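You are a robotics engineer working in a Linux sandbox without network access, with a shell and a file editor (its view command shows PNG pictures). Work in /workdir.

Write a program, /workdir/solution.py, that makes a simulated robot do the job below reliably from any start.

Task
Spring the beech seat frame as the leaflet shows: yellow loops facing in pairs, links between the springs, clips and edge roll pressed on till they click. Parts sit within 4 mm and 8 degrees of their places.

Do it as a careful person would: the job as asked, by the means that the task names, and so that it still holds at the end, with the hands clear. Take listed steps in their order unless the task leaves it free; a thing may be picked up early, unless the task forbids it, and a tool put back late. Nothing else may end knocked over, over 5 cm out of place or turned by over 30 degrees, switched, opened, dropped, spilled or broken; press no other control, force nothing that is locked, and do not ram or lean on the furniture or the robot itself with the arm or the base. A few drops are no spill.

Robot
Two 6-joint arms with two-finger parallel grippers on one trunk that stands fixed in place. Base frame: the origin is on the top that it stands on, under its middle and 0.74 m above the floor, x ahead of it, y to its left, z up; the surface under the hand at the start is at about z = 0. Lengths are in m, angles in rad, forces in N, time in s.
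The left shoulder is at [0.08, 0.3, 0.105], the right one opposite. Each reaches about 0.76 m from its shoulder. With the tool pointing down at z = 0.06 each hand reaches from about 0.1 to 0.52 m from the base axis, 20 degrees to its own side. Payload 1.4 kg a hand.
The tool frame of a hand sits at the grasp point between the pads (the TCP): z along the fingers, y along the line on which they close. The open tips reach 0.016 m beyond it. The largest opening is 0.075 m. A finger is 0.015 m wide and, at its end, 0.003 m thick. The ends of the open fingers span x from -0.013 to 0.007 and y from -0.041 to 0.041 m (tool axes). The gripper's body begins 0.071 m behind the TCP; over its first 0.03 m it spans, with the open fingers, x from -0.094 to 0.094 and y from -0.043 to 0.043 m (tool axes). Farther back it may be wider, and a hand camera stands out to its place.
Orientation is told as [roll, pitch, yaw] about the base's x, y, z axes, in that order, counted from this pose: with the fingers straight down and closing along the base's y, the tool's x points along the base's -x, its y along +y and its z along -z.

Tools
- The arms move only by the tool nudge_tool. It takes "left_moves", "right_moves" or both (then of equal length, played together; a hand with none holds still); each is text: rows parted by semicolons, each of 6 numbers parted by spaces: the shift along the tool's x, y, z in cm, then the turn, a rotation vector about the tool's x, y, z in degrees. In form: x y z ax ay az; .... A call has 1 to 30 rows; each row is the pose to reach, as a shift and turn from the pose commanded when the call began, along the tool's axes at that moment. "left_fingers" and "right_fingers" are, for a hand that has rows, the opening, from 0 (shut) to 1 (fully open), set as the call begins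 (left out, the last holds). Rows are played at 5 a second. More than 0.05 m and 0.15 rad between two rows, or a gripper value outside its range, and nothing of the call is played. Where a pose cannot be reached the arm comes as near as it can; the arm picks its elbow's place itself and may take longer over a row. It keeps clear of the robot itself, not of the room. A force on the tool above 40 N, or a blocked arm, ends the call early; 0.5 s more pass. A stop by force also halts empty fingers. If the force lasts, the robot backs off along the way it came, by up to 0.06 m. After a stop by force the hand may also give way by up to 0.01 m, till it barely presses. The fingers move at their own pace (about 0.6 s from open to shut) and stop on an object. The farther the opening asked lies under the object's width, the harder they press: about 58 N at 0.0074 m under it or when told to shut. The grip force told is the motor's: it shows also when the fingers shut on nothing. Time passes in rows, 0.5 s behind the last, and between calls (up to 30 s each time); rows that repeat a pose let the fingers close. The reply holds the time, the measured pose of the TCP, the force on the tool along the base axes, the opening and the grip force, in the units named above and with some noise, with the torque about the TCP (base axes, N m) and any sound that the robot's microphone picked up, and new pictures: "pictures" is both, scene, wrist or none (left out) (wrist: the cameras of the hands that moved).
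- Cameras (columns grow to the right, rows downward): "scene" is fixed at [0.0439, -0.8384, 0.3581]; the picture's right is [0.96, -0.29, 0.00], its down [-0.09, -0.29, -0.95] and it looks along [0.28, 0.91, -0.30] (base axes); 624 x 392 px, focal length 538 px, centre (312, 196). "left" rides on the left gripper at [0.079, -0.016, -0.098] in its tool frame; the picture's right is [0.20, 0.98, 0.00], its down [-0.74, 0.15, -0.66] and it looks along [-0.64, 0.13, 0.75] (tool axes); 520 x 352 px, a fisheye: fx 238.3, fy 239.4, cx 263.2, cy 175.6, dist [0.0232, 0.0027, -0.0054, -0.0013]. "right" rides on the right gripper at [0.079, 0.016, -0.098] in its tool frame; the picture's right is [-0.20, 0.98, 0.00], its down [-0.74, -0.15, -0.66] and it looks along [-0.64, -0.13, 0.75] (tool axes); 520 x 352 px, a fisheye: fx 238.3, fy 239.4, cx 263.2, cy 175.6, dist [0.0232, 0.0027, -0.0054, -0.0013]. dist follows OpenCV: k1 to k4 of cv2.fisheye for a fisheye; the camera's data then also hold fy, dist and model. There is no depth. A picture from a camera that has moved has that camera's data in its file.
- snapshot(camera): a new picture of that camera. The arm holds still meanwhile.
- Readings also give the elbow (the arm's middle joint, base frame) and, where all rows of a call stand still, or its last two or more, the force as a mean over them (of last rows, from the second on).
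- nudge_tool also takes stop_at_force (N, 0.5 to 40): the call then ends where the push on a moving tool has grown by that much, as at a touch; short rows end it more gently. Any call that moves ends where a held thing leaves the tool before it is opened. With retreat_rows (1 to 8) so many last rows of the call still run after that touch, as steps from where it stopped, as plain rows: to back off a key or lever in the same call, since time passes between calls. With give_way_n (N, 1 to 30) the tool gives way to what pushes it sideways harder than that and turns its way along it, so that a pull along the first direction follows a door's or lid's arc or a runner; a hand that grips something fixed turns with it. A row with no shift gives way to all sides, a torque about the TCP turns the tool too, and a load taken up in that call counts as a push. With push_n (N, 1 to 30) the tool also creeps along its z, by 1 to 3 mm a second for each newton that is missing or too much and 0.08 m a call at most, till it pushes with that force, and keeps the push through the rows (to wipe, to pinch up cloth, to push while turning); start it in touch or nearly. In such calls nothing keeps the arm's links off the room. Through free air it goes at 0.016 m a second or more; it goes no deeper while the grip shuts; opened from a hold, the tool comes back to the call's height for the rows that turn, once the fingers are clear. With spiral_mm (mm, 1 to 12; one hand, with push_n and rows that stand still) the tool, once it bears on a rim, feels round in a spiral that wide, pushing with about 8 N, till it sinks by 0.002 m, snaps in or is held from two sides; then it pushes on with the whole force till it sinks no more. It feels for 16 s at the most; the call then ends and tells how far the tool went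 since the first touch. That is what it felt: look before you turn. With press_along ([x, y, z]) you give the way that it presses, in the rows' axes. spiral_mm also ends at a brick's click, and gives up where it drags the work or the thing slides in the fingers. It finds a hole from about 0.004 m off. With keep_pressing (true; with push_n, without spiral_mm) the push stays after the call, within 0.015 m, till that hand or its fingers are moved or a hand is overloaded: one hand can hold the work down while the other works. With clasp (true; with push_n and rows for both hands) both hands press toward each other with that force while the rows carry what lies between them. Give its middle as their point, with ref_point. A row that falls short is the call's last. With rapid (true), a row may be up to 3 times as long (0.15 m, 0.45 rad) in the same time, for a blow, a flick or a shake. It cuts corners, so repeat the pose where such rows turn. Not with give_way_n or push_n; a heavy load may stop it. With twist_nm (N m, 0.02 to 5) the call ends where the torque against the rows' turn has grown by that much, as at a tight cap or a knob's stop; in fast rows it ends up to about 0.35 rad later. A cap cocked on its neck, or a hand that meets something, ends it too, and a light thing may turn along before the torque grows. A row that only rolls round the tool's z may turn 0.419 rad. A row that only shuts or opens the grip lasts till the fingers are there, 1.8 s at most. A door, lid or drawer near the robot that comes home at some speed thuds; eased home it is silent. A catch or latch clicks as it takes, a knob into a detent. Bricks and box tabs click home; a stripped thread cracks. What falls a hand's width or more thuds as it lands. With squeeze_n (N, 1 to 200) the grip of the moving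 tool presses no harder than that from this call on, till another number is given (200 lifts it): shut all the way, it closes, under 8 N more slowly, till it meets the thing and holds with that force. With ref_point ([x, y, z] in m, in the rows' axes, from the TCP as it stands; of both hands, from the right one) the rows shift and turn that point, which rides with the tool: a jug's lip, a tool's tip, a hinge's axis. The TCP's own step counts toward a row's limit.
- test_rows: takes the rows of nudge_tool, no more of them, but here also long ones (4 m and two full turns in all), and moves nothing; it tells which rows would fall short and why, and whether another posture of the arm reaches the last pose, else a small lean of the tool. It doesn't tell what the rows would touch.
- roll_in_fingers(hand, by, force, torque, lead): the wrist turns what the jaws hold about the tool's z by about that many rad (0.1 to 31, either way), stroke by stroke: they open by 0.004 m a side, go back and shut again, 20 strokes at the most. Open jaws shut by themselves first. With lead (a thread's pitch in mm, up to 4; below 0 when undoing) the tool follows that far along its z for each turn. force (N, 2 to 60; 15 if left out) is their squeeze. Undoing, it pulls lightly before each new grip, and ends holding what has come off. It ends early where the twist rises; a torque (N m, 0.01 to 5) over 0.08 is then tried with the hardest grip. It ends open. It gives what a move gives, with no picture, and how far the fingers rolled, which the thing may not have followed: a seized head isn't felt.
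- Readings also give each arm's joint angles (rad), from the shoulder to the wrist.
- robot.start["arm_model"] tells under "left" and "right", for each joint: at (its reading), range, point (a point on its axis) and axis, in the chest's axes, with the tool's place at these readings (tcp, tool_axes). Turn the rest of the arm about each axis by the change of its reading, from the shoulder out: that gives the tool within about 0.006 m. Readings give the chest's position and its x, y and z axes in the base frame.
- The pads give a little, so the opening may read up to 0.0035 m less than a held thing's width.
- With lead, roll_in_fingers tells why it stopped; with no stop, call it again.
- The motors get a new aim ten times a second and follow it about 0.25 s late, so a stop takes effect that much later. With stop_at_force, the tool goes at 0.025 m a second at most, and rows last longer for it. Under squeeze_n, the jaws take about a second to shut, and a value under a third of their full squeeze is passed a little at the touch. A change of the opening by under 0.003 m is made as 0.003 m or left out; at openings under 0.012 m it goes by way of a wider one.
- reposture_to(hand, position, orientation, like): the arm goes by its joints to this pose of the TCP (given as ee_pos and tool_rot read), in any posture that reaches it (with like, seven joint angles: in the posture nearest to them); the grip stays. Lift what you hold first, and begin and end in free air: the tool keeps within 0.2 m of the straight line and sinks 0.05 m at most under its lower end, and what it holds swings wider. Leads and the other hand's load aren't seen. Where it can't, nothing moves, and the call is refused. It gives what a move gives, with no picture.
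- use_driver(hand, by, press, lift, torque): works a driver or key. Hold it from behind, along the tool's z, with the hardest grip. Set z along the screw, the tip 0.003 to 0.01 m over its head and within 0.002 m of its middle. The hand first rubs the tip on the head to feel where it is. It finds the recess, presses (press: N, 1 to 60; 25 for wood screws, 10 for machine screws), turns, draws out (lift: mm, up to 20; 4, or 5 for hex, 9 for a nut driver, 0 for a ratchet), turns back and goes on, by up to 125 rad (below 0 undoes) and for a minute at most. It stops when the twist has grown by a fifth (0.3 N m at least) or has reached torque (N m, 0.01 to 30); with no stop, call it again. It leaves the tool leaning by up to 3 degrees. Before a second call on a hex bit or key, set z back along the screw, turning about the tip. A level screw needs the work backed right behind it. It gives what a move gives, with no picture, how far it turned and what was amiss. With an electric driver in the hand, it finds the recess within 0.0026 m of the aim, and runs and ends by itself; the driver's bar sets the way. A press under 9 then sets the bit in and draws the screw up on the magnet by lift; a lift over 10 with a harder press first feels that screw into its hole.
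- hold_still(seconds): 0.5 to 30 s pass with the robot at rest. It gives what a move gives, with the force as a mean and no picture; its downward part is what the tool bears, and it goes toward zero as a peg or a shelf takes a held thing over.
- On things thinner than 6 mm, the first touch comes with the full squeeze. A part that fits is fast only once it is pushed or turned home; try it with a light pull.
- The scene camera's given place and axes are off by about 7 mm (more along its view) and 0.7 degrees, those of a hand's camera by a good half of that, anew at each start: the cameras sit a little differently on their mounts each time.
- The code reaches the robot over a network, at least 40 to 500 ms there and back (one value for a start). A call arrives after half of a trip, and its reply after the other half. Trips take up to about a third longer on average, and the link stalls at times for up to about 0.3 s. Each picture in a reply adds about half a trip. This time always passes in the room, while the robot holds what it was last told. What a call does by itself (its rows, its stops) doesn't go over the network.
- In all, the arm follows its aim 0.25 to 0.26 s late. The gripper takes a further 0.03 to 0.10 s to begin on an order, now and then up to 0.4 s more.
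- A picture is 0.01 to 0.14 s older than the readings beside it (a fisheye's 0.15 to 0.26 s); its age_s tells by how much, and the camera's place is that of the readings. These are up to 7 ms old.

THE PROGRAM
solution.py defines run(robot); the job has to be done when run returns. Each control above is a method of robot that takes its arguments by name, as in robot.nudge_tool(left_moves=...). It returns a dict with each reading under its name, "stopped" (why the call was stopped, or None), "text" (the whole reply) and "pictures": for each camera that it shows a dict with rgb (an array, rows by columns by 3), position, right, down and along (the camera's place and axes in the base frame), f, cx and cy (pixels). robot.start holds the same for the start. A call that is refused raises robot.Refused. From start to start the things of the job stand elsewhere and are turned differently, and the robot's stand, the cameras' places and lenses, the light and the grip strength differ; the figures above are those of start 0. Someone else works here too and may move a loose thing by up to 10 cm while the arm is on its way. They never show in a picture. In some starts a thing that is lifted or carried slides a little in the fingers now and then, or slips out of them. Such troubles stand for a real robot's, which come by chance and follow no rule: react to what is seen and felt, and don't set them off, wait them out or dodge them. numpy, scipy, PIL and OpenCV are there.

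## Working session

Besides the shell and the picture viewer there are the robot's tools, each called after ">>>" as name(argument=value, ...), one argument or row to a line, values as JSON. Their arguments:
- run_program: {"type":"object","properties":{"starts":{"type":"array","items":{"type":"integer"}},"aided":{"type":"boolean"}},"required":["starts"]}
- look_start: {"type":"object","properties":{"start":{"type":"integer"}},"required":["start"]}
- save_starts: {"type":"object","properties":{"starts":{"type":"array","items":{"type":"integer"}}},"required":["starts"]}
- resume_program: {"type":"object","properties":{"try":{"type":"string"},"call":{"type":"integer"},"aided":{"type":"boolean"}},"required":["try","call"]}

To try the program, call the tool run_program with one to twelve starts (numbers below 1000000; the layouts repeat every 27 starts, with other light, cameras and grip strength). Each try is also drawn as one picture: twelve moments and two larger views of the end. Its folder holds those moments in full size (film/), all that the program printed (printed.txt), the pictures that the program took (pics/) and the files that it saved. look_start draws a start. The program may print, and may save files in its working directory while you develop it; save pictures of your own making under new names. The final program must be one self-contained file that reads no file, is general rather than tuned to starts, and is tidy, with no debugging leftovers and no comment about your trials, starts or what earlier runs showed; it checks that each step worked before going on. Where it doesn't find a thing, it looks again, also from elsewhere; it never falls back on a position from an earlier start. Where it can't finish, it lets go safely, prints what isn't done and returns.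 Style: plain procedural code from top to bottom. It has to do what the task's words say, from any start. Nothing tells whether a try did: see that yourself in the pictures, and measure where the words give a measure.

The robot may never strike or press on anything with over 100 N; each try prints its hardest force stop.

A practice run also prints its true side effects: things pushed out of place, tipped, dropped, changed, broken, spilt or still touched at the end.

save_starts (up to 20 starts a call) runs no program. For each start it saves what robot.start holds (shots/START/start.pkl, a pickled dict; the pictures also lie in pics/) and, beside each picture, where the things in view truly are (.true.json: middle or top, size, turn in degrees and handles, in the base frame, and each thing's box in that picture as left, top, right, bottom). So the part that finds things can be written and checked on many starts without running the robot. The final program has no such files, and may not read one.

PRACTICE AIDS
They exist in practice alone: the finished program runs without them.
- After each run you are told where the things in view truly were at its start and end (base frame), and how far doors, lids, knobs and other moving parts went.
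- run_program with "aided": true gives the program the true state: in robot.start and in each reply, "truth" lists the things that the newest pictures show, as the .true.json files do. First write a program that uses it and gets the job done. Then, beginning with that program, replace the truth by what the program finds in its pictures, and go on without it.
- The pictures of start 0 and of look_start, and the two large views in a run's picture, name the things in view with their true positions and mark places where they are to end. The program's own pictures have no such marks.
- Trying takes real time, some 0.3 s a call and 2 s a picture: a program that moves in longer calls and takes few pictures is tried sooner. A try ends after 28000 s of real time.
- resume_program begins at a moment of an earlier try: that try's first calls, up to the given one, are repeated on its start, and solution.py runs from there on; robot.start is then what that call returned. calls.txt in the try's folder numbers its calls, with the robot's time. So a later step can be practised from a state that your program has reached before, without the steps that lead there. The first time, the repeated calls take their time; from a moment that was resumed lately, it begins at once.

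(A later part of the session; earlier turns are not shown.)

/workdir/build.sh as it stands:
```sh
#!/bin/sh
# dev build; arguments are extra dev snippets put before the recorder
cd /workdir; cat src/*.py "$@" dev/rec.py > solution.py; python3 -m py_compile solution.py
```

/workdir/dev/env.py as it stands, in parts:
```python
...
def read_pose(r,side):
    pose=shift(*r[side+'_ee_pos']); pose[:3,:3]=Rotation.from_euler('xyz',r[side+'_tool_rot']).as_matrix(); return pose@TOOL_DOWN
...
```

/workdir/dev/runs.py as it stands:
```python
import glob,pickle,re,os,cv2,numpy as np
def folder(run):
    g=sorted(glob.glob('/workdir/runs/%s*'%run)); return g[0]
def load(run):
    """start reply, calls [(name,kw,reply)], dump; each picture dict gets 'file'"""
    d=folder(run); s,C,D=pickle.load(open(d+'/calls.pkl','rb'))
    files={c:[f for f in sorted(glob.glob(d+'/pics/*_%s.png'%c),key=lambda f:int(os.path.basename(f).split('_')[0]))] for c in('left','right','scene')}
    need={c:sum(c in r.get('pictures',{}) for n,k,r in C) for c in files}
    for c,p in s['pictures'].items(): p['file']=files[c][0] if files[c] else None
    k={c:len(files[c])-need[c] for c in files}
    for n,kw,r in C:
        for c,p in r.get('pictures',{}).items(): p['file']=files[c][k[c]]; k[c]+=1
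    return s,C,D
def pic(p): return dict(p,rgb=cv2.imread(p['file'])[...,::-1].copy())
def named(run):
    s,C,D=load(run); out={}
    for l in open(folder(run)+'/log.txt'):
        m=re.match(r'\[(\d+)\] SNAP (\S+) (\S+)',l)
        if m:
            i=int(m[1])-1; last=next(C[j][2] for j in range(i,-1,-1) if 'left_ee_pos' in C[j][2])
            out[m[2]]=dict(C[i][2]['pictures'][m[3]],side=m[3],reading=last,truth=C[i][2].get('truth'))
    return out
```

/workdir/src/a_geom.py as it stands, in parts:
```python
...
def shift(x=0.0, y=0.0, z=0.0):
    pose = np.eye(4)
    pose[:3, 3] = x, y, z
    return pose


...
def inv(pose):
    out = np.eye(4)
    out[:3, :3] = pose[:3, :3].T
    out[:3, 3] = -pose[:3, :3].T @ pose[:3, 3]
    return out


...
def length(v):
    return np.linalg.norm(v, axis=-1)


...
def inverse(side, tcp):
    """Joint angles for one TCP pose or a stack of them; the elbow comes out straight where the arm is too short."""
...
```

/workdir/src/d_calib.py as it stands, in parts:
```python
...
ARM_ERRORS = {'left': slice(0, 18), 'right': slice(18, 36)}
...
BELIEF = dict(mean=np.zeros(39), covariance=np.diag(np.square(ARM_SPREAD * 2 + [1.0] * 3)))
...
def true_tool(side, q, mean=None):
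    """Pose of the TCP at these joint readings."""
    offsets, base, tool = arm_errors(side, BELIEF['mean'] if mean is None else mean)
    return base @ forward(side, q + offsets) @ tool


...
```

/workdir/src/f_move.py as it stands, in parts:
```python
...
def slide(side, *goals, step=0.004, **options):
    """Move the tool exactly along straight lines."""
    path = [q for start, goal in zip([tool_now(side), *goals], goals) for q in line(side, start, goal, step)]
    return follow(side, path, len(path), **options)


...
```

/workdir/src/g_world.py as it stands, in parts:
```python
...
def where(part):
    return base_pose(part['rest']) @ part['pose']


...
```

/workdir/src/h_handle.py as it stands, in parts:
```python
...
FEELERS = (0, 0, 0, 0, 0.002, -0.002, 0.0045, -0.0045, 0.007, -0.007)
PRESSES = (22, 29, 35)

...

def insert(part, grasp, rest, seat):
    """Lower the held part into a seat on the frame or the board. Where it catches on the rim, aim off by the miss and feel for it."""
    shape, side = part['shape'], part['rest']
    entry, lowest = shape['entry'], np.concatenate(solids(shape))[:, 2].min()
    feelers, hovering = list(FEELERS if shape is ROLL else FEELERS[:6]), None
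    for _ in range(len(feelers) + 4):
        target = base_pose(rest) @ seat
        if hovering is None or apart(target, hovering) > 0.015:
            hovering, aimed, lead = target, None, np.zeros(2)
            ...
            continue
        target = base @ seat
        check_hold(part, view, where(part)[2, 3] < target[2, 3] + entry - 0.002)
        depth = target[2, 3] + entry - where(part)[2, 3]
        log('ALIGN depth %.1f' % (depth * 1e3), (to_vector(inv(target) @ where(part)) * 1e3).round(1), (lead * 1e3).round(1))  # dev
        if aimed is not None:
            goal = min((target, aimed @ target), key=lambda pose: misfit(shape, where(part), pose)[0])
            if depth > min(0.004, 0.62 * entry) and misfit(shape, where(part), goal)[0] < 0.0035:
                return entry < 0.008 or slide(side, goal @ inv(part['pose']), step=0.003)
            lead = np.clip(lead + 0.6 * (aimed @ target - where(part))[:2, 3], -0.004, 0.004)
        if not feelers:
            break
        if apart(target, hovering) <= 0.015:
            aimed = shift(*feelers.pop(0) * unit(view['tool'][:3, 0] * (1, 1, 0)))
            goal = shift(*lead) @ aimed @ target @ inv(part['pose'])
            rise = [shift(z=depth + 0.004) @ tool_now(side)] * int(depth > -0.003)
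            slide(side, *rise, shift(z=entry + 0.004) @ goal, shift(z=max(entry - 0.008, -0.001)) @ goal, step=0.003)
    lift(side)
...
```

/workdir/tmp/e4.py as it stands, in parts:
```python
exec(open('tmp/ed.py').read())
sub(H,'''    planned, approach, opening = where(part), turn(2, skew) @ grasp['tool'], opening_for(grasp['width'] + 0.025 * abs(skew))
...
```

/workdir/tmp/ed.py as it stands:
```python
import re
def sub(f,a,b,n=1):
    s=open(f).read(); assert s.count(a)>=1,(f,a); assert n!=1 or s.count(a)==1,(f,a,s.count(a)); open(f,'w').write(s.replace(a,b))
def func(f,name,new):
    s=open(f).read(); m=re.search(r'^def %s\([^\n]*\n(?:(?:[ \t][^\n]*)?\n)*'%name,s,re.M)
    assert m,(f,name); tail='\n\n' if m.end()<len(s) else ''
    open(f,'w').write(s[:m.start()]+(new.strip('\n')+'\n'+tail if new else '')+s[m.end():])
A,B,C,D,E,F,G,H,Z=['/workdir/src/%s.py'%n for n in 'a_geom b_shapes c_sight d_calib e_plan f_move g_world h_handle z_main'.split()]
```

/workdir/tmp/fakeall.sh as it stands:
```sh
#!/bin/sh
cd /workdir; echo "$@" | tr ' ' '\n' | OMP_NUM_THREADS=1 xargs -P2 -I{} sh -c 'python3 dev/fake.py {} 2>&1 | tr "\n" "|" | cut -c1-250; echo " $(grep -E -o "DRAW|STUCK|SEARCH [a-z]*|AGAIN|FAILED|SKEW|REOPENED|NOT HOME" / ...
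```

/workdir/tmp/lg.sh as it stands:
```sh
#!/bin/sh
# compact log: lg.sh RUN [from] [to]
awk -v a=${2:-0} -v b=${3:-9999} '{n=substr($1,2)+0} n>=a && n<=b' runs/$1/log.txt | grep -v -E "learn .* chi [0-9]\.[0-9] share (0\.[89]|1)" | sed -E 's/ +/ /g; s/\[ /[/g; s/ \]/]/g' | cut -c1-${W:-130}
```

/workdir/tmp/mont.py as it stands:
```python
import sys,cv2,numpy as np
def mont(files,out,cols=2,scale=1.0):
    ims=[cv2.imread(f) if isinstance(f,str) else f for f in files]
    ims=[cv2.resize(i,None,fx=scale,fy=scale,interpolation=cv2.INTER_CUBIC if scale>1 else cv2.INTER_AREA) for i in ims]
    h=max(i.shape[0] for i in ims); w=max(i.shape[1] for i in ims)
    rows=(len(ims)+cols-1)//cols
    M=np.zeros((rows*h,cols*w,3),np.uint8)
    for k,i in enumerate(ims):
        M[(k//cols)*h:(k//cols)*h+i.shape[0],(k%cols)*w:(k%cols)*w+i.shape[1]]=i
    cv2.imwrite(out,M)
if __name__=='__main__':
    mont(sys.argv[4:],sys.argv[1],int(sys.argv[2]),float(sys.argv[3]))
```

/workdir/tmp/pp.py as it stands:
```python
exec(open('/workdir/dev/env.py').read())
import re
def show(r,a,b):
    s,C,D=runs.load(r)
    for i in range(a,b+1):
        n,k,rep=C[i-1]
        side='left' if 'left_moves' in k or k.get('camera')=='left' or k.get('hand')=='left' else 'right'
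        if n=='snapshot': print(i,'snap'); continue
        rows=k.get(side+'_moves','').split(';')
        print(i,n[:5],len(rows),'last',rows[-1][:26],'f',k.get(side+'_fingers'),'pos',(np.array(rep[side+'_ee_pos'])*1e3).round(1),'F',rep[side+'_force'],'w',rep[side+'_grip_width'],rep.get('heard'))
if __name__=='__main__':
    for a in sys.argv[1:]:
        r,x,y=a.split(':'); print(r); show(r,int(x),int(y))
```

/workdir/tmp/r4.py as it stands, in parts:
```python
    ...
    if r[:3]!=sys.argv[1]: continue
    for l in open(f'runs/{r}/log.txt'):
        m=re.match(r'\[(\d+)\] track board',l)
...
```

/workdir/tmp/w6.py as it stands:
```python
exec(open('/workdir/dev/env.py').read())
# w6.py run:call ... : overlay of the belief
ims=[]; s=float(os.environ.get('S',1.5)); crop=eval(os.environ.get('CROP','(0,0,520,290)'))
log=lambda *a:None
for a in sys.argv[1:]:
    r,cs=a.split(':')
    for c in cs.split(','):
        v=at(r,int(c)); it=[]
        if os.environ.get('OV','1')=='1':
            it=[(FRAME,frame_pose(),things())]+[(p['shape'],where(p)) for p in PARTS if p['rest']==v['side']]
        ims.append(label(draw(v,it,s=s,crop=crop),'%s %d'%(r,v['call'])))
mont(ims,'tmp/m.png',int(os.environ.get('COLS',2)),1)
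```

View /workdir/runs/028_start52/film.png

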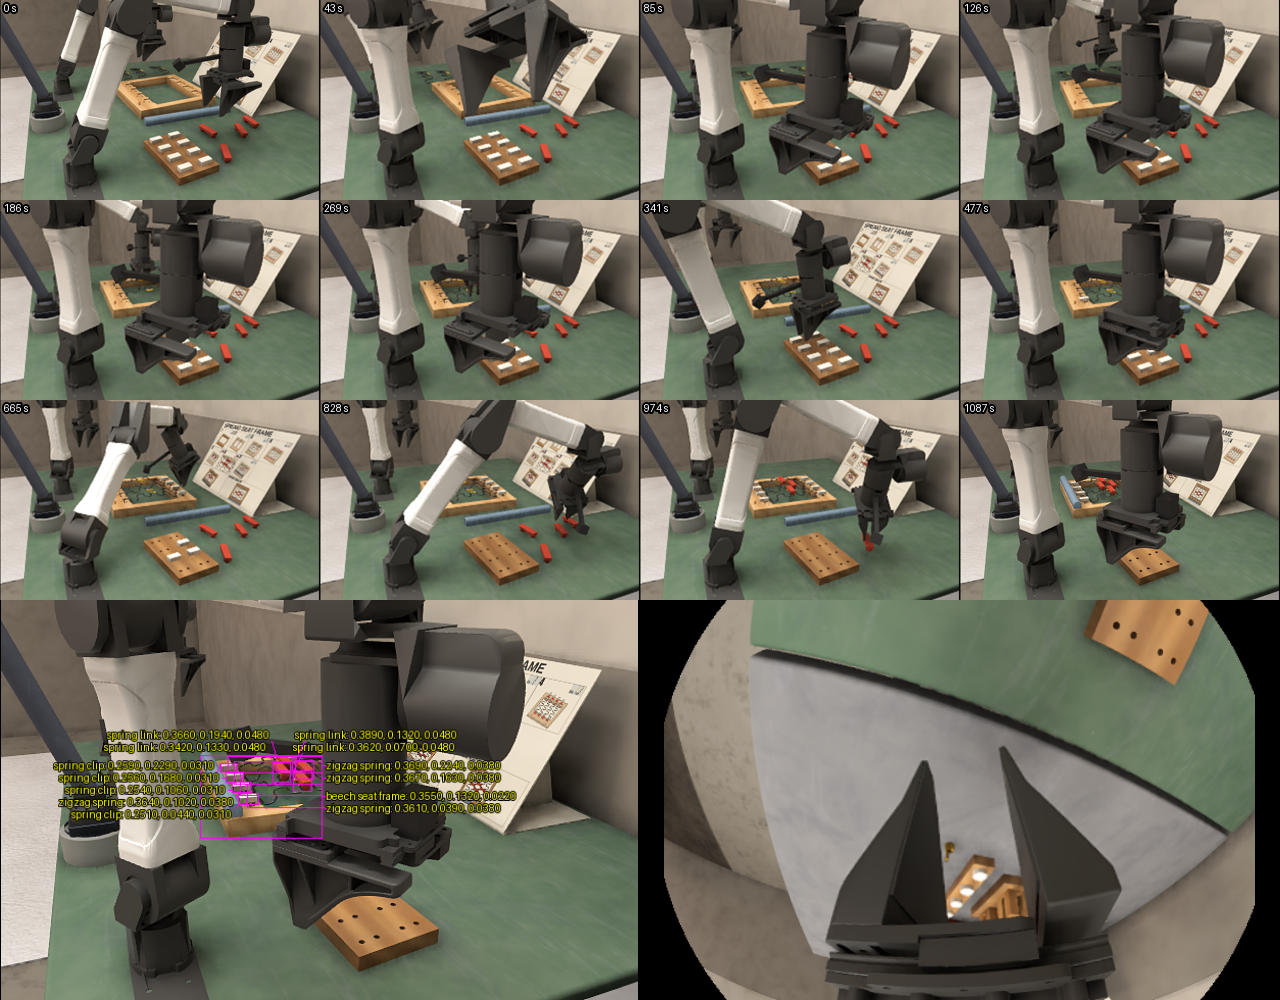

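```bash
cd /workdir; f(){ grep -B$3 -A$4 "$2" runs/$1/log.txt | grep -v "learn\|stops so far: ..\] None" | sed -E 's/ +/ /g' | cut -c1-150; echo; }; f 028_start43 "stopped in" 3 8; f 028_start60 "stopped in" 7 8; f 028_start51 "NOT HOME" 8 12; f 028_start60 BLOCKED 4 6; f 028_start51 BLOCKED 4 3
```

```text
[227] held (0.88, 23, [-0.5, -0.1, -0.1, -0.3, 5.8, -0.3])
[227] ALIGN depth 12.4 [-1.3 -0.7 1.6 14.1 -8.8 0.7] [0. 0.]
[229] TEXT ['heard: snap', 'stops so far: 1', 'stopped in row 8 (right hand): the arm was blocked; the commanded pose is now the measured one'] stoppe
[232] ===== clip left cost 2.1 True width 0.032 lean 30 at [-0. -0.] [ 0.255 -0.23 -3.001] [-0.093 -0.1103] 

[395] held (0.87, 122, [-0.6, 0.5, 0.2, -0.1, -1.0, 1.1])
[395] ALIGN depth -14.0 [ 5.1 3.6 26. 1.1 -15.2 -7.2] [0. 0.]
[397] held (0.87, 123, [-0.5, 0.5, 0.1, -0.4, -1.0, 1.8])
[397] ALIGN depth 5.3 [ 0.2 -0.4 6.7 -0. 8.1 1.4] [0. 0.]
[399] PRESS 22 [0.38, 4.42, 20.61] z 47.0
[400] PRESS 29 [0.12, 6.02, 25.86] z 40.6
[401] TEXT ['heard: snap', 'stops so far: 1', 'stopped in row 4 (right hand): the arm was blocked; the commanded pose is now the measured one'] stoppe
[404] FIND frame
[404] swing tight [12. 21.7 17.7 10.9 20.2 12.3 9.6 15.7 11.2]

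[83] held (0.74, 132, [2.0, -0.0, -1.9, -12.4, -2.2, -1.9])
[83] ALIGN depth -27.0 [-3.5 -0.7 31.5 15.3 5.3 11. ] [0. 0.]
[85] held (0.83, 148, [2.0, 0.0, -2.0, -7.2, -16.8, 2.7])
[85] ALIGN depth 4.0 [ -1.4 1.3 0.5 -3.4 -9.9 -14.1] [0. 0.]
[88] relocate 0.94 189 [-0.4 -0.2 -0.8 2.9 -4.2 -2.5]
[88] NOT HOME
[88] ===== spring left cost 0.0 True width 0.0285 lean -0 at [-0. 0.] [0.356 0.268 1.547] [-0.031 0. ] 
[92] relocate 0.97 190 [0.1 0.1 0.2 2.5 1.3 0.3]
[94] GRIP spring left off [-0.3 0.4 0.3 -6.3 0.6 -1.1] width 0.0276
[97] held (0.91, 168, [0.9, 0.1, 0.0, -4.7, -12.8, -3.3])
[97] ALIGN depth -26.6 [ -0.5 0.4 31.1 4.9 -15.3 -1.3] [0. 0.]
[99] held (0.93, 170, [0.8, 0.0, 0.2, -5.9, -19.0, -2.1])
[99] ALIGN depth 4.5 [-1.2 -0.2 -0. 1. -5. -5.2] [0. 0.]
[102] relocate 0.96 192 [ 0.1 0.7 0. 2.7 -9.3 -1.3]

[113] swing 5
[116] track board 0.85 679 3
[116] relocate 0.91 50 [ 0.2 0. -0.2 2.4 -0.3 -0.3]
[117] TEXT ["left hand out of reach, approached as far as the arm can: row 7 (row 7: the arm would meet the robot's body; short by 0.008 m and 0.017 r
[117] BLOCKED [-4.7 -0.1 11.3 9.5 -0.9 0.6]
[118] GRIP FAILED
[118] ===== clip right cost 7.3 False width 0.016 lean -5 at [ 0. -0.] [ 0.18 -0.2 2.738] [-0.031 -0.1103] 
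[118] swing 2
[122] swing tight [ 4.2 20.2 3.2 3.8 18.9 2.8 4. 14.7 3.1]
[124] track board 0.79 621 1
[124] relocate 0.96 52 [-0. 0.1 -0.1 0.8 -0.9 -0.6]

[316] relocate 0.98 40 [-0.2 -0.4 -0.4 6.7 -3. 3.7]
[316] relocate 0.97 29 [ 0.5 0. -0.4 1.5 0. 3.8]
[316] ===== link left cost 3.0 True width 0.018 lean -30 at [-0. 0.] [ 0.522 -0.036 1.483] [0. 0.0245] 
[319] track link 0.88 75 4
[320] BLOCKED [ -4.8 1.6 10. -12.6 -10.5 -2.8]
[321] GRIP FAILED
[321] ===== link left cost 4.0 True width 0.018 lean -30 at [-0. 0.] [ 0.518 -0.038 1.477] [0. 0.0245] 
[323] track link 0.95 83 1
```

```bash
cd /workdir; cat > tmp/b1.py <<'E'
exec(open('/workdir/dev/env.py').read())
import re
for r in sorted(os.listdir('runs')):
    if r[:3] not in sys.argv[1:]: continue
    for l in open(f'runs/{r}/log.txt'):
        m=re.match(r'\[(\d+)\] BLOCKED(.*)',l)
        if m:
            s,C,D=runs.load(r); i=int(m[1]); n,k,rep=C[i-1]; side='left' if 'left_moves' in k else 'right'
            B=[x for x in D['views'] if x[0]<=i][-1][1][0]; BELIEF.update(B)
            q=inverse(side,read_pose(rep,side))
            print(r[1:].replace('_start','-'),i,side[0],re.sub(' +',' ',m[2]),'q',q,'F',rep[side+'_force'],'M',rep[side+'_torque'],'off4 %.2f'%B['mean'][ARM_ERRORS[side]][3],'z %.0f'%(true_tool(side,q)[2,3]*1e3))
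E
python3 tmp/b1.py 023 024 025 027 028; S=1.3 OV=0 python3 tmp/w6.py 028_start51:319,323
```

```text
23-14 325 r  [ 6.9 -1.4 5. 4.7 15.5 -2.6] q [-0.01  0.88  0.95  0.74  1.7   0.26] F [6.2, -0.5, 1.7] M [-0.01, 0.11, 0.07] off4 0.05 z 35
25-22 255 l  [-3.8 -0.4 -5.7 4.9 -7.3 -0.8] q [0.96 0.97 0.81 0.88 1.83 0.44] F [1.4, -3.5, -0.7] M [0.02, -0.02, 0.03] off4 0.01 z 22
25-30 78 l  [ -7.5 -0.3 4.8 -3.7 -23.6 -10.5] q [-0.26  0.3   2.25  1.27  1.75 -0.26] F [0.0, -0.7, 3.7] M [-0.09, -0.12, -0.01] off4 0.04 z 33
25-30 82 l  [ -7.7 0.7 5. -1.4 -27.4 -10.3] q [-0.25  0.29  2.27  1.26  1.75 -0.26] F [2.1, 0.0, 3.9] M [-0.13, -0.14, 0.08] off4 0.04 z 34
25-30 86 l  [ -7.9 0.3 4.7 -0.8 -24. -11.7] q [-0.26  0.27  2.29  1.26  1.76 -0.27] F [0.5, 0.1, 3.3] M [-0.09, -0.07, 0.07] off4 0.04 z 34
25-40 329 r  [ -5.6 -0.5 -3.1 1.7 -10.4 -7.5] q [ 0.19  1.04  0.74  1.06  1.13 -0.78] F [10.3, 1.7, 1.1] M [-0.07, 0.11, -0.04] off4 -0.08 z 18
25-40 334 r  [ 4.5 2.6 -4.2 -10.9 4.5 14.3] q [0.08 1.02 0.9  1.09 1.11 2.05] F [2.1, 0.7, -0.1] M [0.02, -0.01, 0.03] off4 -0.08 z 21
25-47 323 r  [ 4.5 -1.3 4.6 -5.6 5. -0.9] q [ 0.35  0.89  0.94  0.91  1.22 -0.64] F [-0.2, -0.3, 0.0] M [-0.02, -0.05, 0.02] off4 -0.00 z 34
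27-46 128 l  [3.8 0.5 4.8 1.7 7.7 2.4] q [ 1.13  0.84  0.95  0.91  1.45 -0.23] F [0.1, 1.0, -0.6] M [-0.01, -0.04, 0.03] off4 0.00 z 48
28-51 320 l  [ -4.8 1.6 10. -12.6 -10.5 -2.8] q [0.4  1.05 0.79 1.11 1.05 1.95] F [-8.5, 3.1, 0.5] M [0.02, 0.0, -0.02] off4 0.01 z 36
28-60 117 l  [-4.7 -0.1 11.3 9.5 -0.9 0.6] q [ 1.66  0.61  1.43  0.89  1.98 -1.94] F [0.3, 5.3, 0.7] M [0.0, 0.01, -0.01] off4 0.04 z 54
```

View /workdir/tmp/m.png

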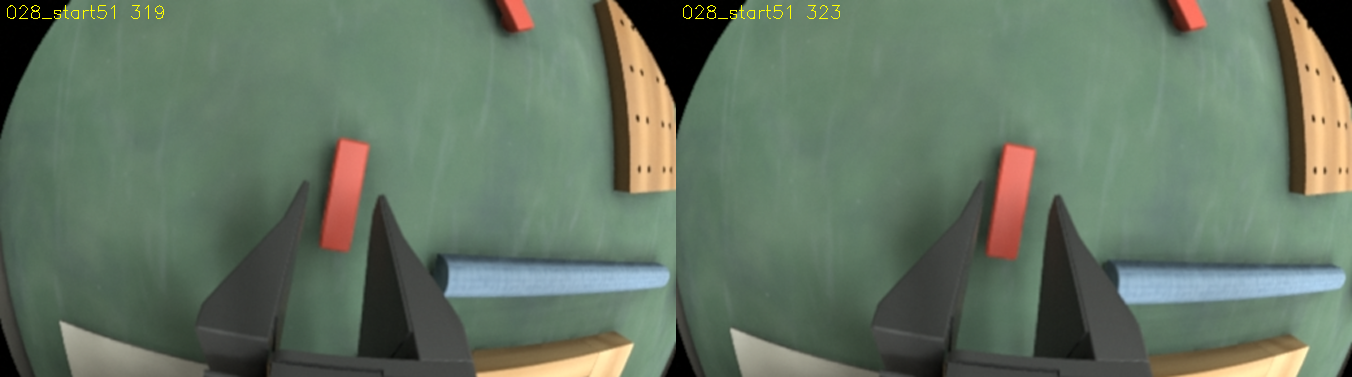

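```bash
cd /workdir; f(){ grep -B$3 -A$4 "$2" runs/$1/log.txt | grep -v "learn\|stops so far: ..\] None" | sed -E 's/ +/ /g' | cut -c1-250; echo; }; f 025_start40 LOST 9 8; f 024_start31 SLID 5 3; f 024_start16 SLID 5 3; n=$(grep LOST runs/025_start40/log.txt | sed -E 's/^.([0-9]+).*/\1/'); python3 tmp/pp.py 025_start40:$((n-7)):$((n+1))
```

```text
[432] relocate 0.74 31 [-0.4 0. 0.2 -1.5 -5.6 -2.1]
[432] relocate 0.86 60 [-0.2 -0.6 0.1 14. 4.1 -7.2]
[432] relocate 0.81 47 [-0.2 0.3 -0.3 2.2 -0.2 -4.3]
[436] sure edge roll [ 0.354 -0.079 -2.973] 5 0.88 0.99
[436] ===== edge roll left cost 0.5 True width 0.025 lean 15 at [-0. 0.] [ 0.354 -0.079 0.169] [ 0. -0.146] 
[440] track edge roll 0.89 196 1
[442] GRIP edge roll left off [ 0.4 0.7 0.8 -3.7 4.3 1.1] width 0.0248
[444] TEXT ['stopped in row 4 (left hand): the held thing left the tool; the commanded pose is now the measured one'] stopped in row 4 (left hand): the held thing left the tool; the commanded pose is now the measured one
[444] PLACING FAILED
[444] LOST edge roll [ 0.3565 -0.0811 0.0983] 0.0
[446] SEARCH edge roll [ 0.3565 -0.0811]
[449] swing 3
[452] found edge roll [ 0.36 -0.085 0.171] 0.86
[452] sure edge roll [ 0.36 -0.085 0.171] 0 0.86 0.99
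[454] sure edge roll [ 0.36 -0.084 -2.97 ] 0 0.85 0.99
[454] ===== edge roll left cost 0.7 True width 0.025 lean 15 at [-0. 0.] [ 0.36 -0.084 0.172] [ 0. -0.146] 
[458] track edge roll 0.84 183 2
[460] GRIP edge roll left off [ 0.5 1.2 1.5 -6.4 4. 0.2] width 0.0248

[138] held (0.95, 36, [1.0, 0.0, 0.2, 0.2, -0.8, -0.1])
[138] ALIGN depth -27.5 [-0.2 -1.3 41.5 -8.3 -5.6 7.4] [0. 0.]
[140] held (0.53, 20, [0.9, -0.0, 0.1, 0.2, 1.0, -0.3]) (1.0, 37, [-3.2, -0.0, 5.3, 1.2, 30.4, -1.9])
[140] SLID
[140] ALIGN depth 13.5 [ 0.2 -2.7 0.5 35.4 4.3 -2.3] [0. 0.]
[143] ===== clip left cost 0.0 True width 0.016 lean -0 at [-0. 0.] [ 0.289 0.029 -1.624] [0.031 0.1103] 

[72] relocate 0.89 101 [-0.9 -0.8 -0.7 9.7 1.3 -2.2]
[72] ===== spring left cost 3.4 False width 0.0285 lean 15 at [-0. 0.] [0.517 0.442 0.008] [0.093 0. ] 
[74] track spring 0.96 189 8
[76] GRIP spring left off [-0.6 1. 0.7 -0.6 0.4 0.6] width 0.0276
[80] held (0.19, 36, [-0.6, 0.6, -0.2, -12.1, -19.4, -2.5]) (0.97, 175, [1.2, -0.0, -0.7, -100.4, -69.8, 25.3])
[80] SLID
[83] ===== spring left cost 0.5 True width 0.0285 lean 15 at [ 0. -0.] [0.114 0.502 2.902] [0.093 0. ] 
[88] track spring 0.14 29 5
[88] GRIP FAILED

025_start40
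437 nudge 28 last  26.3821 22.2065 -1.1548 - f None pos [ 177.6 -473.7  160. ] F [1.3, -2.0, 1.0] w 0.0748 None
438 nudge 17 last  27.9159 -31.5686 4.1141 3 f 0.52 pos [269.8  71.7 129.1] F [0.9, -0.1, 0.6] w 0.0388 None
439 nudge 17 last  -2.1206 -15.6743 7.6041 0 f 0.52 pos [334.5 -79.5  55. ] F [3.4, -5.4, 1.4] w 0.0388 None
440 snap
441 nudge 16 last  0.7553 0.0536 3.3331 -0.1 f None pos [335.2 -79.2  23.5] F [1.3, -2.8, 0.9] w 0.0388 None
442 nudge 5 last  0.0000 0.0000 0.0000 0.00 f 0.0 pos [335.1 -78.8  23.4] F [0.7, 0.0, 0.5] w 0.0248 None
443 nudge 6 last  -0.8516 0.0367 -3.4709 0. f None pos [335.2 -77.6  55.9] F [-4.9, 6.2, -3.4] w 0.0248 None
444 nudge 16 last  3.8913 18.5717 -7.7817 14 f None pos [337.5 -79.6 121.3] F [-0.9, 0.1, -1.0] w 0.0 None
445 nudge 5 last  0.0000 0.0000 0.0000 0.00 f 0.45333333333333337 pos [337.6 -79.5 121.4] F [-1.5, 1.5, -1.9] w 0.034 None
```

```bash
cd /workdir; cat > tmp/acc.py <<'E'
exec(open('/workdir/dev/env.py').read())
for r in sorted(os.listdir('runs')):
    if r[:3] not in sys.argv[1:]: continue
    s,C,D=runs.load(r); B,A,P,b=D['end']; o=[]
    for n in ('spring','link'):
        ps=sorted([p for p in P if p['shape']==n and 'seat' in p],key=lambda p:tuple(p['seat'][:2,3]))
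        o.append(' '.join('%4.1f,%4.1f'%tuple((p['pose']-p['seat'])[:2,3]*1e3) for p in ps))
    print('%-4s'%r[9:],' | '.join(o))
E
python3 tmp/acc.py 027 028; W=150 sh tmp/lg.sh 028_start56 38 125 | grep -v "learn\|track\|swing"
```

```text
28    1.5,-0.7 -0.6,-0.7  0.1,-0.8  0.9,-1.8 | -0.0,-1.4  0.5,-1.5 -0.1,-1.6 -0.1, 0.3
32   -2.2,-0.3 -0.5, 0.5 -0.9, 0.5 -1.3, 0.1 |  0.4, 0.7  0.1,-1.1  0.3,-0.5  0.8, 0.1
37   -0.4, 0.6  0.5, 0.0  1.9, 0.3  0.1,-0.3 |  0.0,-0.2 -0.2, 0.4  0.3, 0.7 -0.4,-0.1
41   -1.5,-0.2 -0.1, 1.2 -0.6,-0.8  0.3, 0.2 |  1.5,-2.0  1.1,-0.5 -0.1,-0.2  0.7,-0.9
42    0.1, 0.2  0.2,-0.9 -0.2,-1.0  1.0,-0.8 | -2.4,-2.9 -1.1,-2.8 -1.4,-3.0 -0.6,-1.6
44   -1.4,-0.2 -0.9, 0.1 -0.2,-0.1 -1.5,-0.4 | -0.2,-0.3  0.9,-0.3  1.1,-0.3 -0.4, 1.3
46   -1.7,-0.2 -1.7,-0.1 -1.6, 0.0 -2.4, 0.3 |  0.2,-0.1 -0.6, 1.0  0.5, 1.5  0.7, 0.8
48   -0.6,-1.3 -0.1,-1.8  0.2,-1.8  1.1,-1.5 |  1.8, 0.9  2.9,-0.6  3.4, 0.1  3.1, 1.3
50   -0.5, 0.1  0.5,-0.4 -0.1, 0.5 -0.8,-0.1 |  0.4, 0.8  2.1,-1.8  0.1,-1.2 -0.2,-1.7
57    1.4,-0.0  0.3,-0.9 -0.2, 0.0  1.4,-1.3 | -0.8,-0.8 -0.9,-1.0 -0.8,-0.4 -0.6,-0.1
58   -0.1, 0.1  0.0,-0.9 -0.1,-0.6  1.6,-0.2 |  0.7,-1.5 -1.1,-2.6 -1.5,-2.4 -0.9,-1.0
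84    1.6, 0.2  0.9,-1.0  2.0, 0.3  1.2,-0.3 | -0.3, 0.9 -0.7, 0.3  0.0,-0.5 -0.1, 1.2
108  -0.2,-1.2 -1.5,-0.1  0.3,-0.8 -0.6,-2.0 | -2.3, 0.4 -2.6,-0.4 -1.9, 1.0 -1.5,-0.0
43   -2.5,-0.5 -0.6,-0.8  0.4, 1.0  0.9,-0.6 |  1.2,-0.2  0.2, 1.4  0.2, 1.8  0.2, 0.7
51   -1.3,-0.6  0.9,-0.2 -0.1, 0.2  0.6, 0.4 | -1.2, 0.2 -1.7,-0.3  0.3, 1.6 -0.2, 0.1
52   -1.3, 0.0 -1.3, 0.4  0.5,-0.7 -0.5,-0.1 |  0.3,-2.0  0.4, 0.8 -0.9,-0.1  1.1,-1.6
53   -1.7, 0.7  0.2, 0.2  0.7, 1.2 -0.3, 0.3 | -0.1,-0.0 -0.3,-0.1 -0.6, 2.4 -0.1, 0.4
55   -0.1,-0.3  0.5,-0.1  0.3,-1.2  0.7,-1.1 |  0.2,-1.3  2.5,-1.2  0.3,-0.9 -1.2,-0.7
56   -2.1,-0.1  0.6,-0.7 -0.7, 0.3 -0.9,-0.8 |  2.2,-0.6  3.3,-1.0  2.9,-0.9  3.0, 0.3
60   -0.2, 0.3 -0.5, 0.4  0.8,-1.3 -0.8,-0.0 | -0.8,-1.5 -1.0,-1.6 -1.2,-1.6 -0.3, 1.0
61   -0.3,-1.2 -1.4,-1.0  0.9,-0.8  2.0,-0.3 |  0.9,-0.6 -0.2,-0.8  0.6, 0.9  2.0, 0.3
63    0.2,-0.6 -2.5, 0.1 -1.5,-0.3 -1.1, 0.7 | -0.1,-0.1 -0.4, 0.5 -0.6, 0.5  0.4,-0.9
74    0.2, 0.6  0.0, 0.4  0.1,-0.2  0.6,-0.9 |  1.6,-1.3  0.5,-0.1  0.4,-0.2 -0.1,-0.9
82    0.0,-0.4 -0.6,-0.3 -0.2,-0.5  1.6,-0.7 |  0.9,-1.0  0.1,-0.6  0.3,-0.6  0.1,-0.6
[40] sure spring [0.386 0.382 -0.136] 1 0.8 0.94
[40] sure spring [0.209 0.369 -0.104] 1 0.71 0.94
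[40] sure spring [0.295 0.38 0.05] 0 0.66 0.97
[42] sure spring [0.474 0.419 0.07] 2 0.79 0.94
[42] sure spring [0.384 0.383 -0.132] 2 0.79 0.95
[42] sure spring [0.207 0.37 -0.098] 2 0.78 0.89
[42] sure spring [0.294 0.381 0.049] 2 0.7 0.98
[42] ===== spring left cost 0.2 True width 0.0285 lean 10 at [-0. 0.] [0.294 0.381 0.049] [0.031 0.] 
[46] GRIP spring left off [-0.1 0.1 -0.3 -0.8 0.9 0.7] width 0.0275
[49] held (0.96, 173, [1.3, -0.1, -0.4, -2.7, -14.2, 3.7])
[49] ALIGN depth -27.1 [-3. -2.6 31.6 0.6 -11.5 -3.8] [0. 0.]
[51] held (0.9, 162, [1.1, -0.1, -0.1, -3.1, -22.1, 3.9])
[51] ALIGN depth 4.8 [-0.7 0.2 -0.3 2.1 -12.5 0.5] [0. 0.]
[54] relocate 0.93 186 [-0.8 -0.5 -0.4 -3.6 -5.3 -1.7]
[54] ===== spring left cost 0.0 True width 0.0285 lean -0 at [-0. 0.] [0.384 0.383 -0.132] [-0.093 0.] 
[60] GRIP spring left off [-0.6 -0.4 -0.4 -3.8 -3.7 2.] width 0.0278
[63] held (0.98, 171, [0.2, -0.0, -0.4, -3.8, -6.5, 4.4])
[63] ALIGN depth -27.0 [-0.2 -0.2 31.5 0.3 -4.5 -2.8] [0. 0.]
[65] held (0.89, 155, [0.1, -0.2, 0.0, -2.5, -15.7, 2.1])
[65] ALIGN depth 4.6 [-1.1 -0.3 -0.1 1. -10. 1.9] [0. 0.]
[68] relocate 0.94 181 [-0.3 -0.2 -0.3 -2.5 -0.5 -0.6]
[68] FIND frame
[72] relocate 0.84 107 [-1.1 0.2 -0.6 6.9 4.7 2.]
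[72] relocate 0.91 168 [0.2 0.1 -0.3 5. 11.4 -1.6]
[72] ===== spring left cost 2.9 False width 0.0285 lean 5 at [-0. 0.] [0.474 0.419 0.07] [0.093 0.] 
[76] GRIP spring left off [-0.2 -1.1 1.9 2. -0.7 1.1] width 0.0275
[80] held (0.96, 178, [1.4, 0.0, 0.8, 80.7, -6.5, -5.4])
[83] ===== spring left cost 0.4 True width 0.0285 lean 15 at [0. -0.] [0.146 -0.098 -2.946] [0.093 0.] 
[90] GRIP spring left off [0.9 0.7 2. -7.3 1.9 -1.9] width 0.0272
[93] held (0.92, 152, [0.3, -0.1, -0.7, -2.7, -2.7, -1.8])
[93] ALIGN depth -24.7 [1.9 0.7 29.2 1. -8.3 2.2] [0. 0.]
[95] held (0.88, 146, [0.5, 0.0, -0.5, 1.0, -2.9, 0.3])
[95] ALIGN depth 1.8 [1.1 -0.6 2.7 -3. 6.1 0.8] [0. 0.]
[97] held (0.87, 143, [0.2, -0.0, -0.5, -0.6, -0.6, 1.0])
[97] ALIGN depth 3.8 [1.2 1.2 0.7 1.9 -2.2 1.4] [-0.4 -0.7]
[100] relocate 0.96 192 [0.5 0.1 -1.2 -3.2 -2.4 1.3]
[100] ===== spring left cost 1.7 True width 0.0285 lean -20 at [-0. 0.] [0.207 0.37 -0.098] [-0.031 0.] 
[106] GRIP spring left off [-0.6 0.2 0.3 1.9 1.6 1.1] width 0.0275
[109] held (0.93, 169, [2.3, -0.2, -0.7, 2.4, -3.4, 2.2])
[109] ALIGN depth -28.4 [-0.1 1.8 32.9 3.7 -10. 3.] [0. 0.]
[111] held (0.91, 164, [2.2, -0.1, -0.4, 3.5, -7.9, 3.2])
[111] ALIGN depth 4.5 [-0.8 1. -0. -0.3 -2.3 -5.9] [0. 0.]
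[114] relocate 0.95 181 [-0.5 0.7 -0.1 0.5 -11.6 -2.6]
[114] FIND frame
[118] relocate 0.9 114 [0. -0. -0.2 0.4 3.3 0.2]
[118] relocate 0.93 174 [-0.1 -0. -0.2 1.4 5.7 1.2]
[118] relocate 0.99 92 [-0.3 -0.5 -1.1 3.3 -3.5 3.2]
[118] relocate 0.92 185 [0.2 -0.4 -0.9 -9.2 8.4 -5.1]
[118] FIND board
[121] relocate 0.93 26 [-0. 0. -0. -0.4 0.2 0.1]
[121] relocate 0.84 26 [0. 0. 0. -0.2 -0.2 -0.1]
[121] relocate 0.86 24 [0.1 0. -0. -0.1 0.3 0.4]
[121] relocate 0.97 38 [0.1 -0. -0. 0.1 1.1 1.6]
[121] relocate 0.76 22 [0. 0. -0. -0.1 0.1 0.]
[121] relocate 0.88 28 [-0.1 -0. 0. 0.1 -0.7 -0.2]
[121] relocate 0.97 36 [-0.2 -0.1 0. 0.3 -0.9 -0.3]
[121] relocate 1.0 41 [-0.2 0.1 -0.1 -0.1 -0.7 0.2]
[121] ===== clip right cost 2.9 False width 0.016 lean -0 at [-0. 0.] [0.254 -0.36 0.03] [-0.031 0.1103] 
[123] relocate 0.91 48 [-0. -0. -0.1 -0.4 0.4 -0.]
[125] GRIP clip right off [-1.2 0.4 -0.2 0.9 -4.8 -3.1] width 0.015
```

```bash
cd /workdir; n=$(grep -m1 "===== link" runs/028_start56/log.txt | sed -E 's/^.([0-9]+).*/\1/'); W=130 sh tmp/lg.sh 028_start56 $n 385 | grep -v "learn\|track\|swing\|sure"; n=$(grep -m1 "===== link" runs/027_start48/log.txt | sed -E 's/^.([0-9]+).*/\1/'); W=130 sh tmp/lg.sh 027_start48 $n 345 | grep  "=====\|ALIGN\|relocate"
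```

```text
[302] ===== link right cost 1.5 True width 0.018 lean 25 at [-0. 0.] [0.401 -0.253 -1.061] [-0.062 0.] 
[306] GRIP link right off [-0.1 0.4 -0.2 -0.6 0.9 -0.5] width 0.0166
[310] held (0.94, 51, [0.9, -0.0, -0.3, -1.1, -0.4, 1.1])
[310] ALIGN depth -15.6 [-2.3 -0.8 24.4 2.3 3.7 0.6] [0. 0.]
[312] held (0.94, 51, [0.9, -0.1, -0.2, -0.8, 1.9, 0.7])
[312] ALIGN depth 9.0 [-1.6 1. -0.2 1.1 1.8 3.3] [0. 0.]
[316] relocate 0.91 84 [-2.2 1. 0.5 8.5 -26.4 0.5]
[316] ===== link right cost 0.4 True width 0.018 lean 15 at [0. -0.] [0.347 -0.4 -2.433] [0.062 0.] 
[322] GRIP link right off [-0.6 -0.9 -0.6 -1.6 3.1 -1.6] width 0.017
[325] held (0.93, 51, [-1.5, 0.0, -0.0, 0.7, -2.3, 2.8])
[325] ALIGN depth -16.7 [-0.9 -2.9 25.5 1.9 2. -6.7] [0. 0.]
[327] held (0.95, 53, [-1.4, -0.0, -0.1, -1.0, -0.2, 1.2])
[327] ALIGN depth 8.3 [2.4 -0. 0.5 -3.5 -3.2 5.6] [0. 0.]
[331] relocate 0.9 83 [2.2 -1.4 -0.4 -14.9 -2.4 7.]
[331] FIND frame
[336] relocate 0.93 42 [0.2 0.7 -0.6 -4. 11.4 9.2]
[336] relocate 0.82 23 [0.8 0.4 0. 2.2 5.9 -0.7]
[336] ===== link right cost 1.0 True width 0.018 lean 20 at [-0. 0.] [0.545 -0.279 -0.925] [0. 0.0245] 
[341] GRIP link right off [-1. 0.4 -1.3 -2.7 -2.4 -2.] width 0.017
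[345] held (0.98, 54, [1.2, 0.1, -0.3, 0.2, -9.1, 1.8])
[345] ALIGN depth -11.5 [-3.1 0.5 20.3 7.1 0.4 -3.4] [0. 0.]
[347] held (0.93, 50, [1.2, -0.0, -0.2, -0.4, -7.9, 0.1])
[347] ALIGN depth 6.8 [-1.1 0.6 2. 0.4 -3.1 7.1] [0. 0.]
[351] relocate 0.96 85 [-2.9 0.9 -2. 13.2 14. -14.6]
[351] ===== link right cost 0.6 True width 0.018 lean 15 at [-0. 0.] [0.481 -0.304 -1.097] [0. -0.0245] 
[358] GRIP link right off [0.6 0.4 0.2 -1.1 -1.1 -0.4] width 0.017
[362] held (0.9, 52, [0.8, -0.0, -0.3, -0.7, -4.7, -0.7])
[362] ALIGN depth -15.3 [-2.5 1.7 24.1 3.9 -3.2 1.7] [0. 0.]
[364] held (0.98, 58, [0.7, -0.1, -0.3, -1.0, -3.9, -1.5])
[364] ALIGN depth 8.8 [-2.1 0.8 -0. 2.6 1.3 4.3] [0. 0.]
[368] relocate 0.89 80 [-2.2 1.2 -0.7 7. 7.1 6.9]
[368] FIND frame
[373] relocate 0.83 40 [-0.7 -0.2 -0. -3. 2.3 5.4]
[373] relocate 0.73 22 [0.1 0.2 -0.3 -0.2 5. -6.7]
[373] relocate 0.87 62 [-0.8 0.1 -0.1 -6.8 -5.9 -2.9]
[373] relocate 0.9 57 [-0.3 0. -0.4 -6. -0.1 1.]
[377] ===== edge roll right cost 0.1 True width 0.025 lean 5 at [-0. 0.] [0.438 -0.184 0.035] [0. -0.146] 
[381] GRIP edge roll right off [0.2 -0. 1.1 -1.5 1. -0.3] width 0.025
[384] held (0.86, 116, [-0.1, 0.3, -0.4, -4.0, 3.7, 6.2])
[384] ALIGN depth -21.8 [-2.6 0.9 33.8 4.2 3.1 -9.1] [0. 0.]
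[265] ===== link right cost 0.8 True width 0.018 lean 20 at [0. -0.] [0.361 -0.283 -2.259] [-0.062 0.] 
[272] ALIGN depth -16.3 [-0.1 1.7 25.1 3. -3.6 9.3] [0. 0.]
[274] ALIGN depth 9.4 [1.2 0.1 -0.6 -0.5 -1.4 -7.6] [0. 0.]
[278] relocate 0.86 73 [1.2 0.4 -1.1 -2.1 0.9 -15.]
[278] ===== link right cost 0.2 True width 0.018 lean 10 at [-0. 0.] [0.477 -0.382 0.948] [0.062 0.] 
[287] ALIGN depth -13.2 [-2.1 2. 22. 4.7 11.4 -0.9] [0. 0.]
[289] ALIGN depth 7.7 [-2.1 0.2 1.1 -0.6 2.8 -1.7] [0. 0.]
[293] relocate 0.85 76 [-2.1 -0.5 -1.2 5.3 7.1 -13.9]
[298] relocate 0.97 38 [0.4 -0.5 -0.2 2.7 4.8 -1.1]
[298] relocate 0.96 24 [-1.4 0.7 -0.7 -2.6 0.4 6.1]
[298] ===== link right cost 0.9 True width 0.018 lean 20 at [0. -0.] [0.537 -0.274 1.862] [0. 0.0245] 
[307] ALIGN depth -16.9 [2.8 1.1 25.7 1.4 0.5 3.1] [0. 0.]
[309] ALIGN depth 1.7 [1.5 1.4 7.1 14.3 12.2 -4.2] [0. 0.]
[311] ALIGN depth 8.0 [1.3 -1.1 0.8 1.6 -3.9 -0.8] [-1. 0.7]
[315] relocate 0.85 72 [2.1 0.6 -2.1 -5.9 -1.2 -18.1]
[315] ===== link right cost 0.3 True width 0.018 lean 10 at [0. -0.] [0.462 -0.269 1.826] [0. -0.0245] 
[326] ALIGN depth -14.0 [3.3 0.5 22.8 -2. 4.7 -4.3] [0. 0.]
[328] ALIGN depth 6.9 [1.4 0.3 1.9 5.5 -0.8 5.2] [0. 0.]
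[332] relocate 0.86 76 [1.7 0.1 -2. -11.6 -3.8 -12.1]
[337] relocate 0.82 33 [0.6 0.2 0. 3.4 -5.2 8.9]
[337] relocate 0.85 23 [0.2 -0.2 -0. -0.1 3.4 3.8]
[337] relocate 0.89 62 [1.1 -1.4 0.6 5.1 -0.8 5.6]
[337] relocate 0.83 50 [1.3 -0.3 0. 7.5 -2.4 5.9]
[341] ===== edge roll right cost 0.0 True width 0.025 lean -0 at [-0. 0.] [0.437 -0.194 -0.055] [0. -0.146] 
```

```bash
cd /workdir; cat > tmp/e5.py <<'E'
exec(open('tmp/ed.py').read())
sub(H,"PRESSES = (22, 29, 35)","PRESSES = (22, 29, 35, 41)")
sub(H,"def insert(part, grasp, rest, seat):",'''def centre(part, goal, lead):
    """Bring a held part, which has some play in its seat, to the middle of it by aiming off by the miss."""
    side = part['rest']
    for _ in range(4):
        miss = (goal - where(part))[:3, 3]
        log('CENTRE', (miss * 1e3).round(1))  # dev
        if length(miss[:2]) < 0.0011 and miss[2] > -0.0012:
            break
        lead = np.clip(lead + 0.7 * miss[:2], -0.005, 0.005)
        if not slide(side, shift(*lead, -0.0005) @ goal @ inv(part['pose']), step=0.003):
            return False
    return True


def insert(part, grasp, rest, seat):''')
sub(H,"                return entry < 0.008 or slide(side, goal @ inv(part['pose']), step=0.003)\n",
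"                return slide(side, goal @ inv(part['pose']), step=0.003) if shape['clicks'] else centre(part, target, lead)\n")
E
python3 tmp/e5.py; ./build.sh; sh tmp/fakeall.sh 2 21; grep -c CENTRE /tmp/fake/2/log.txt
```

```text
layout 21 in place 17 of 17; picks 19 calls 372 pics 94 sim 865 s, cpu 41 s|	 
layout 2 in place 17 of 17; picks 20 calls 381 pics 94 sim 907 s, cpu 43 s|	 
8
```

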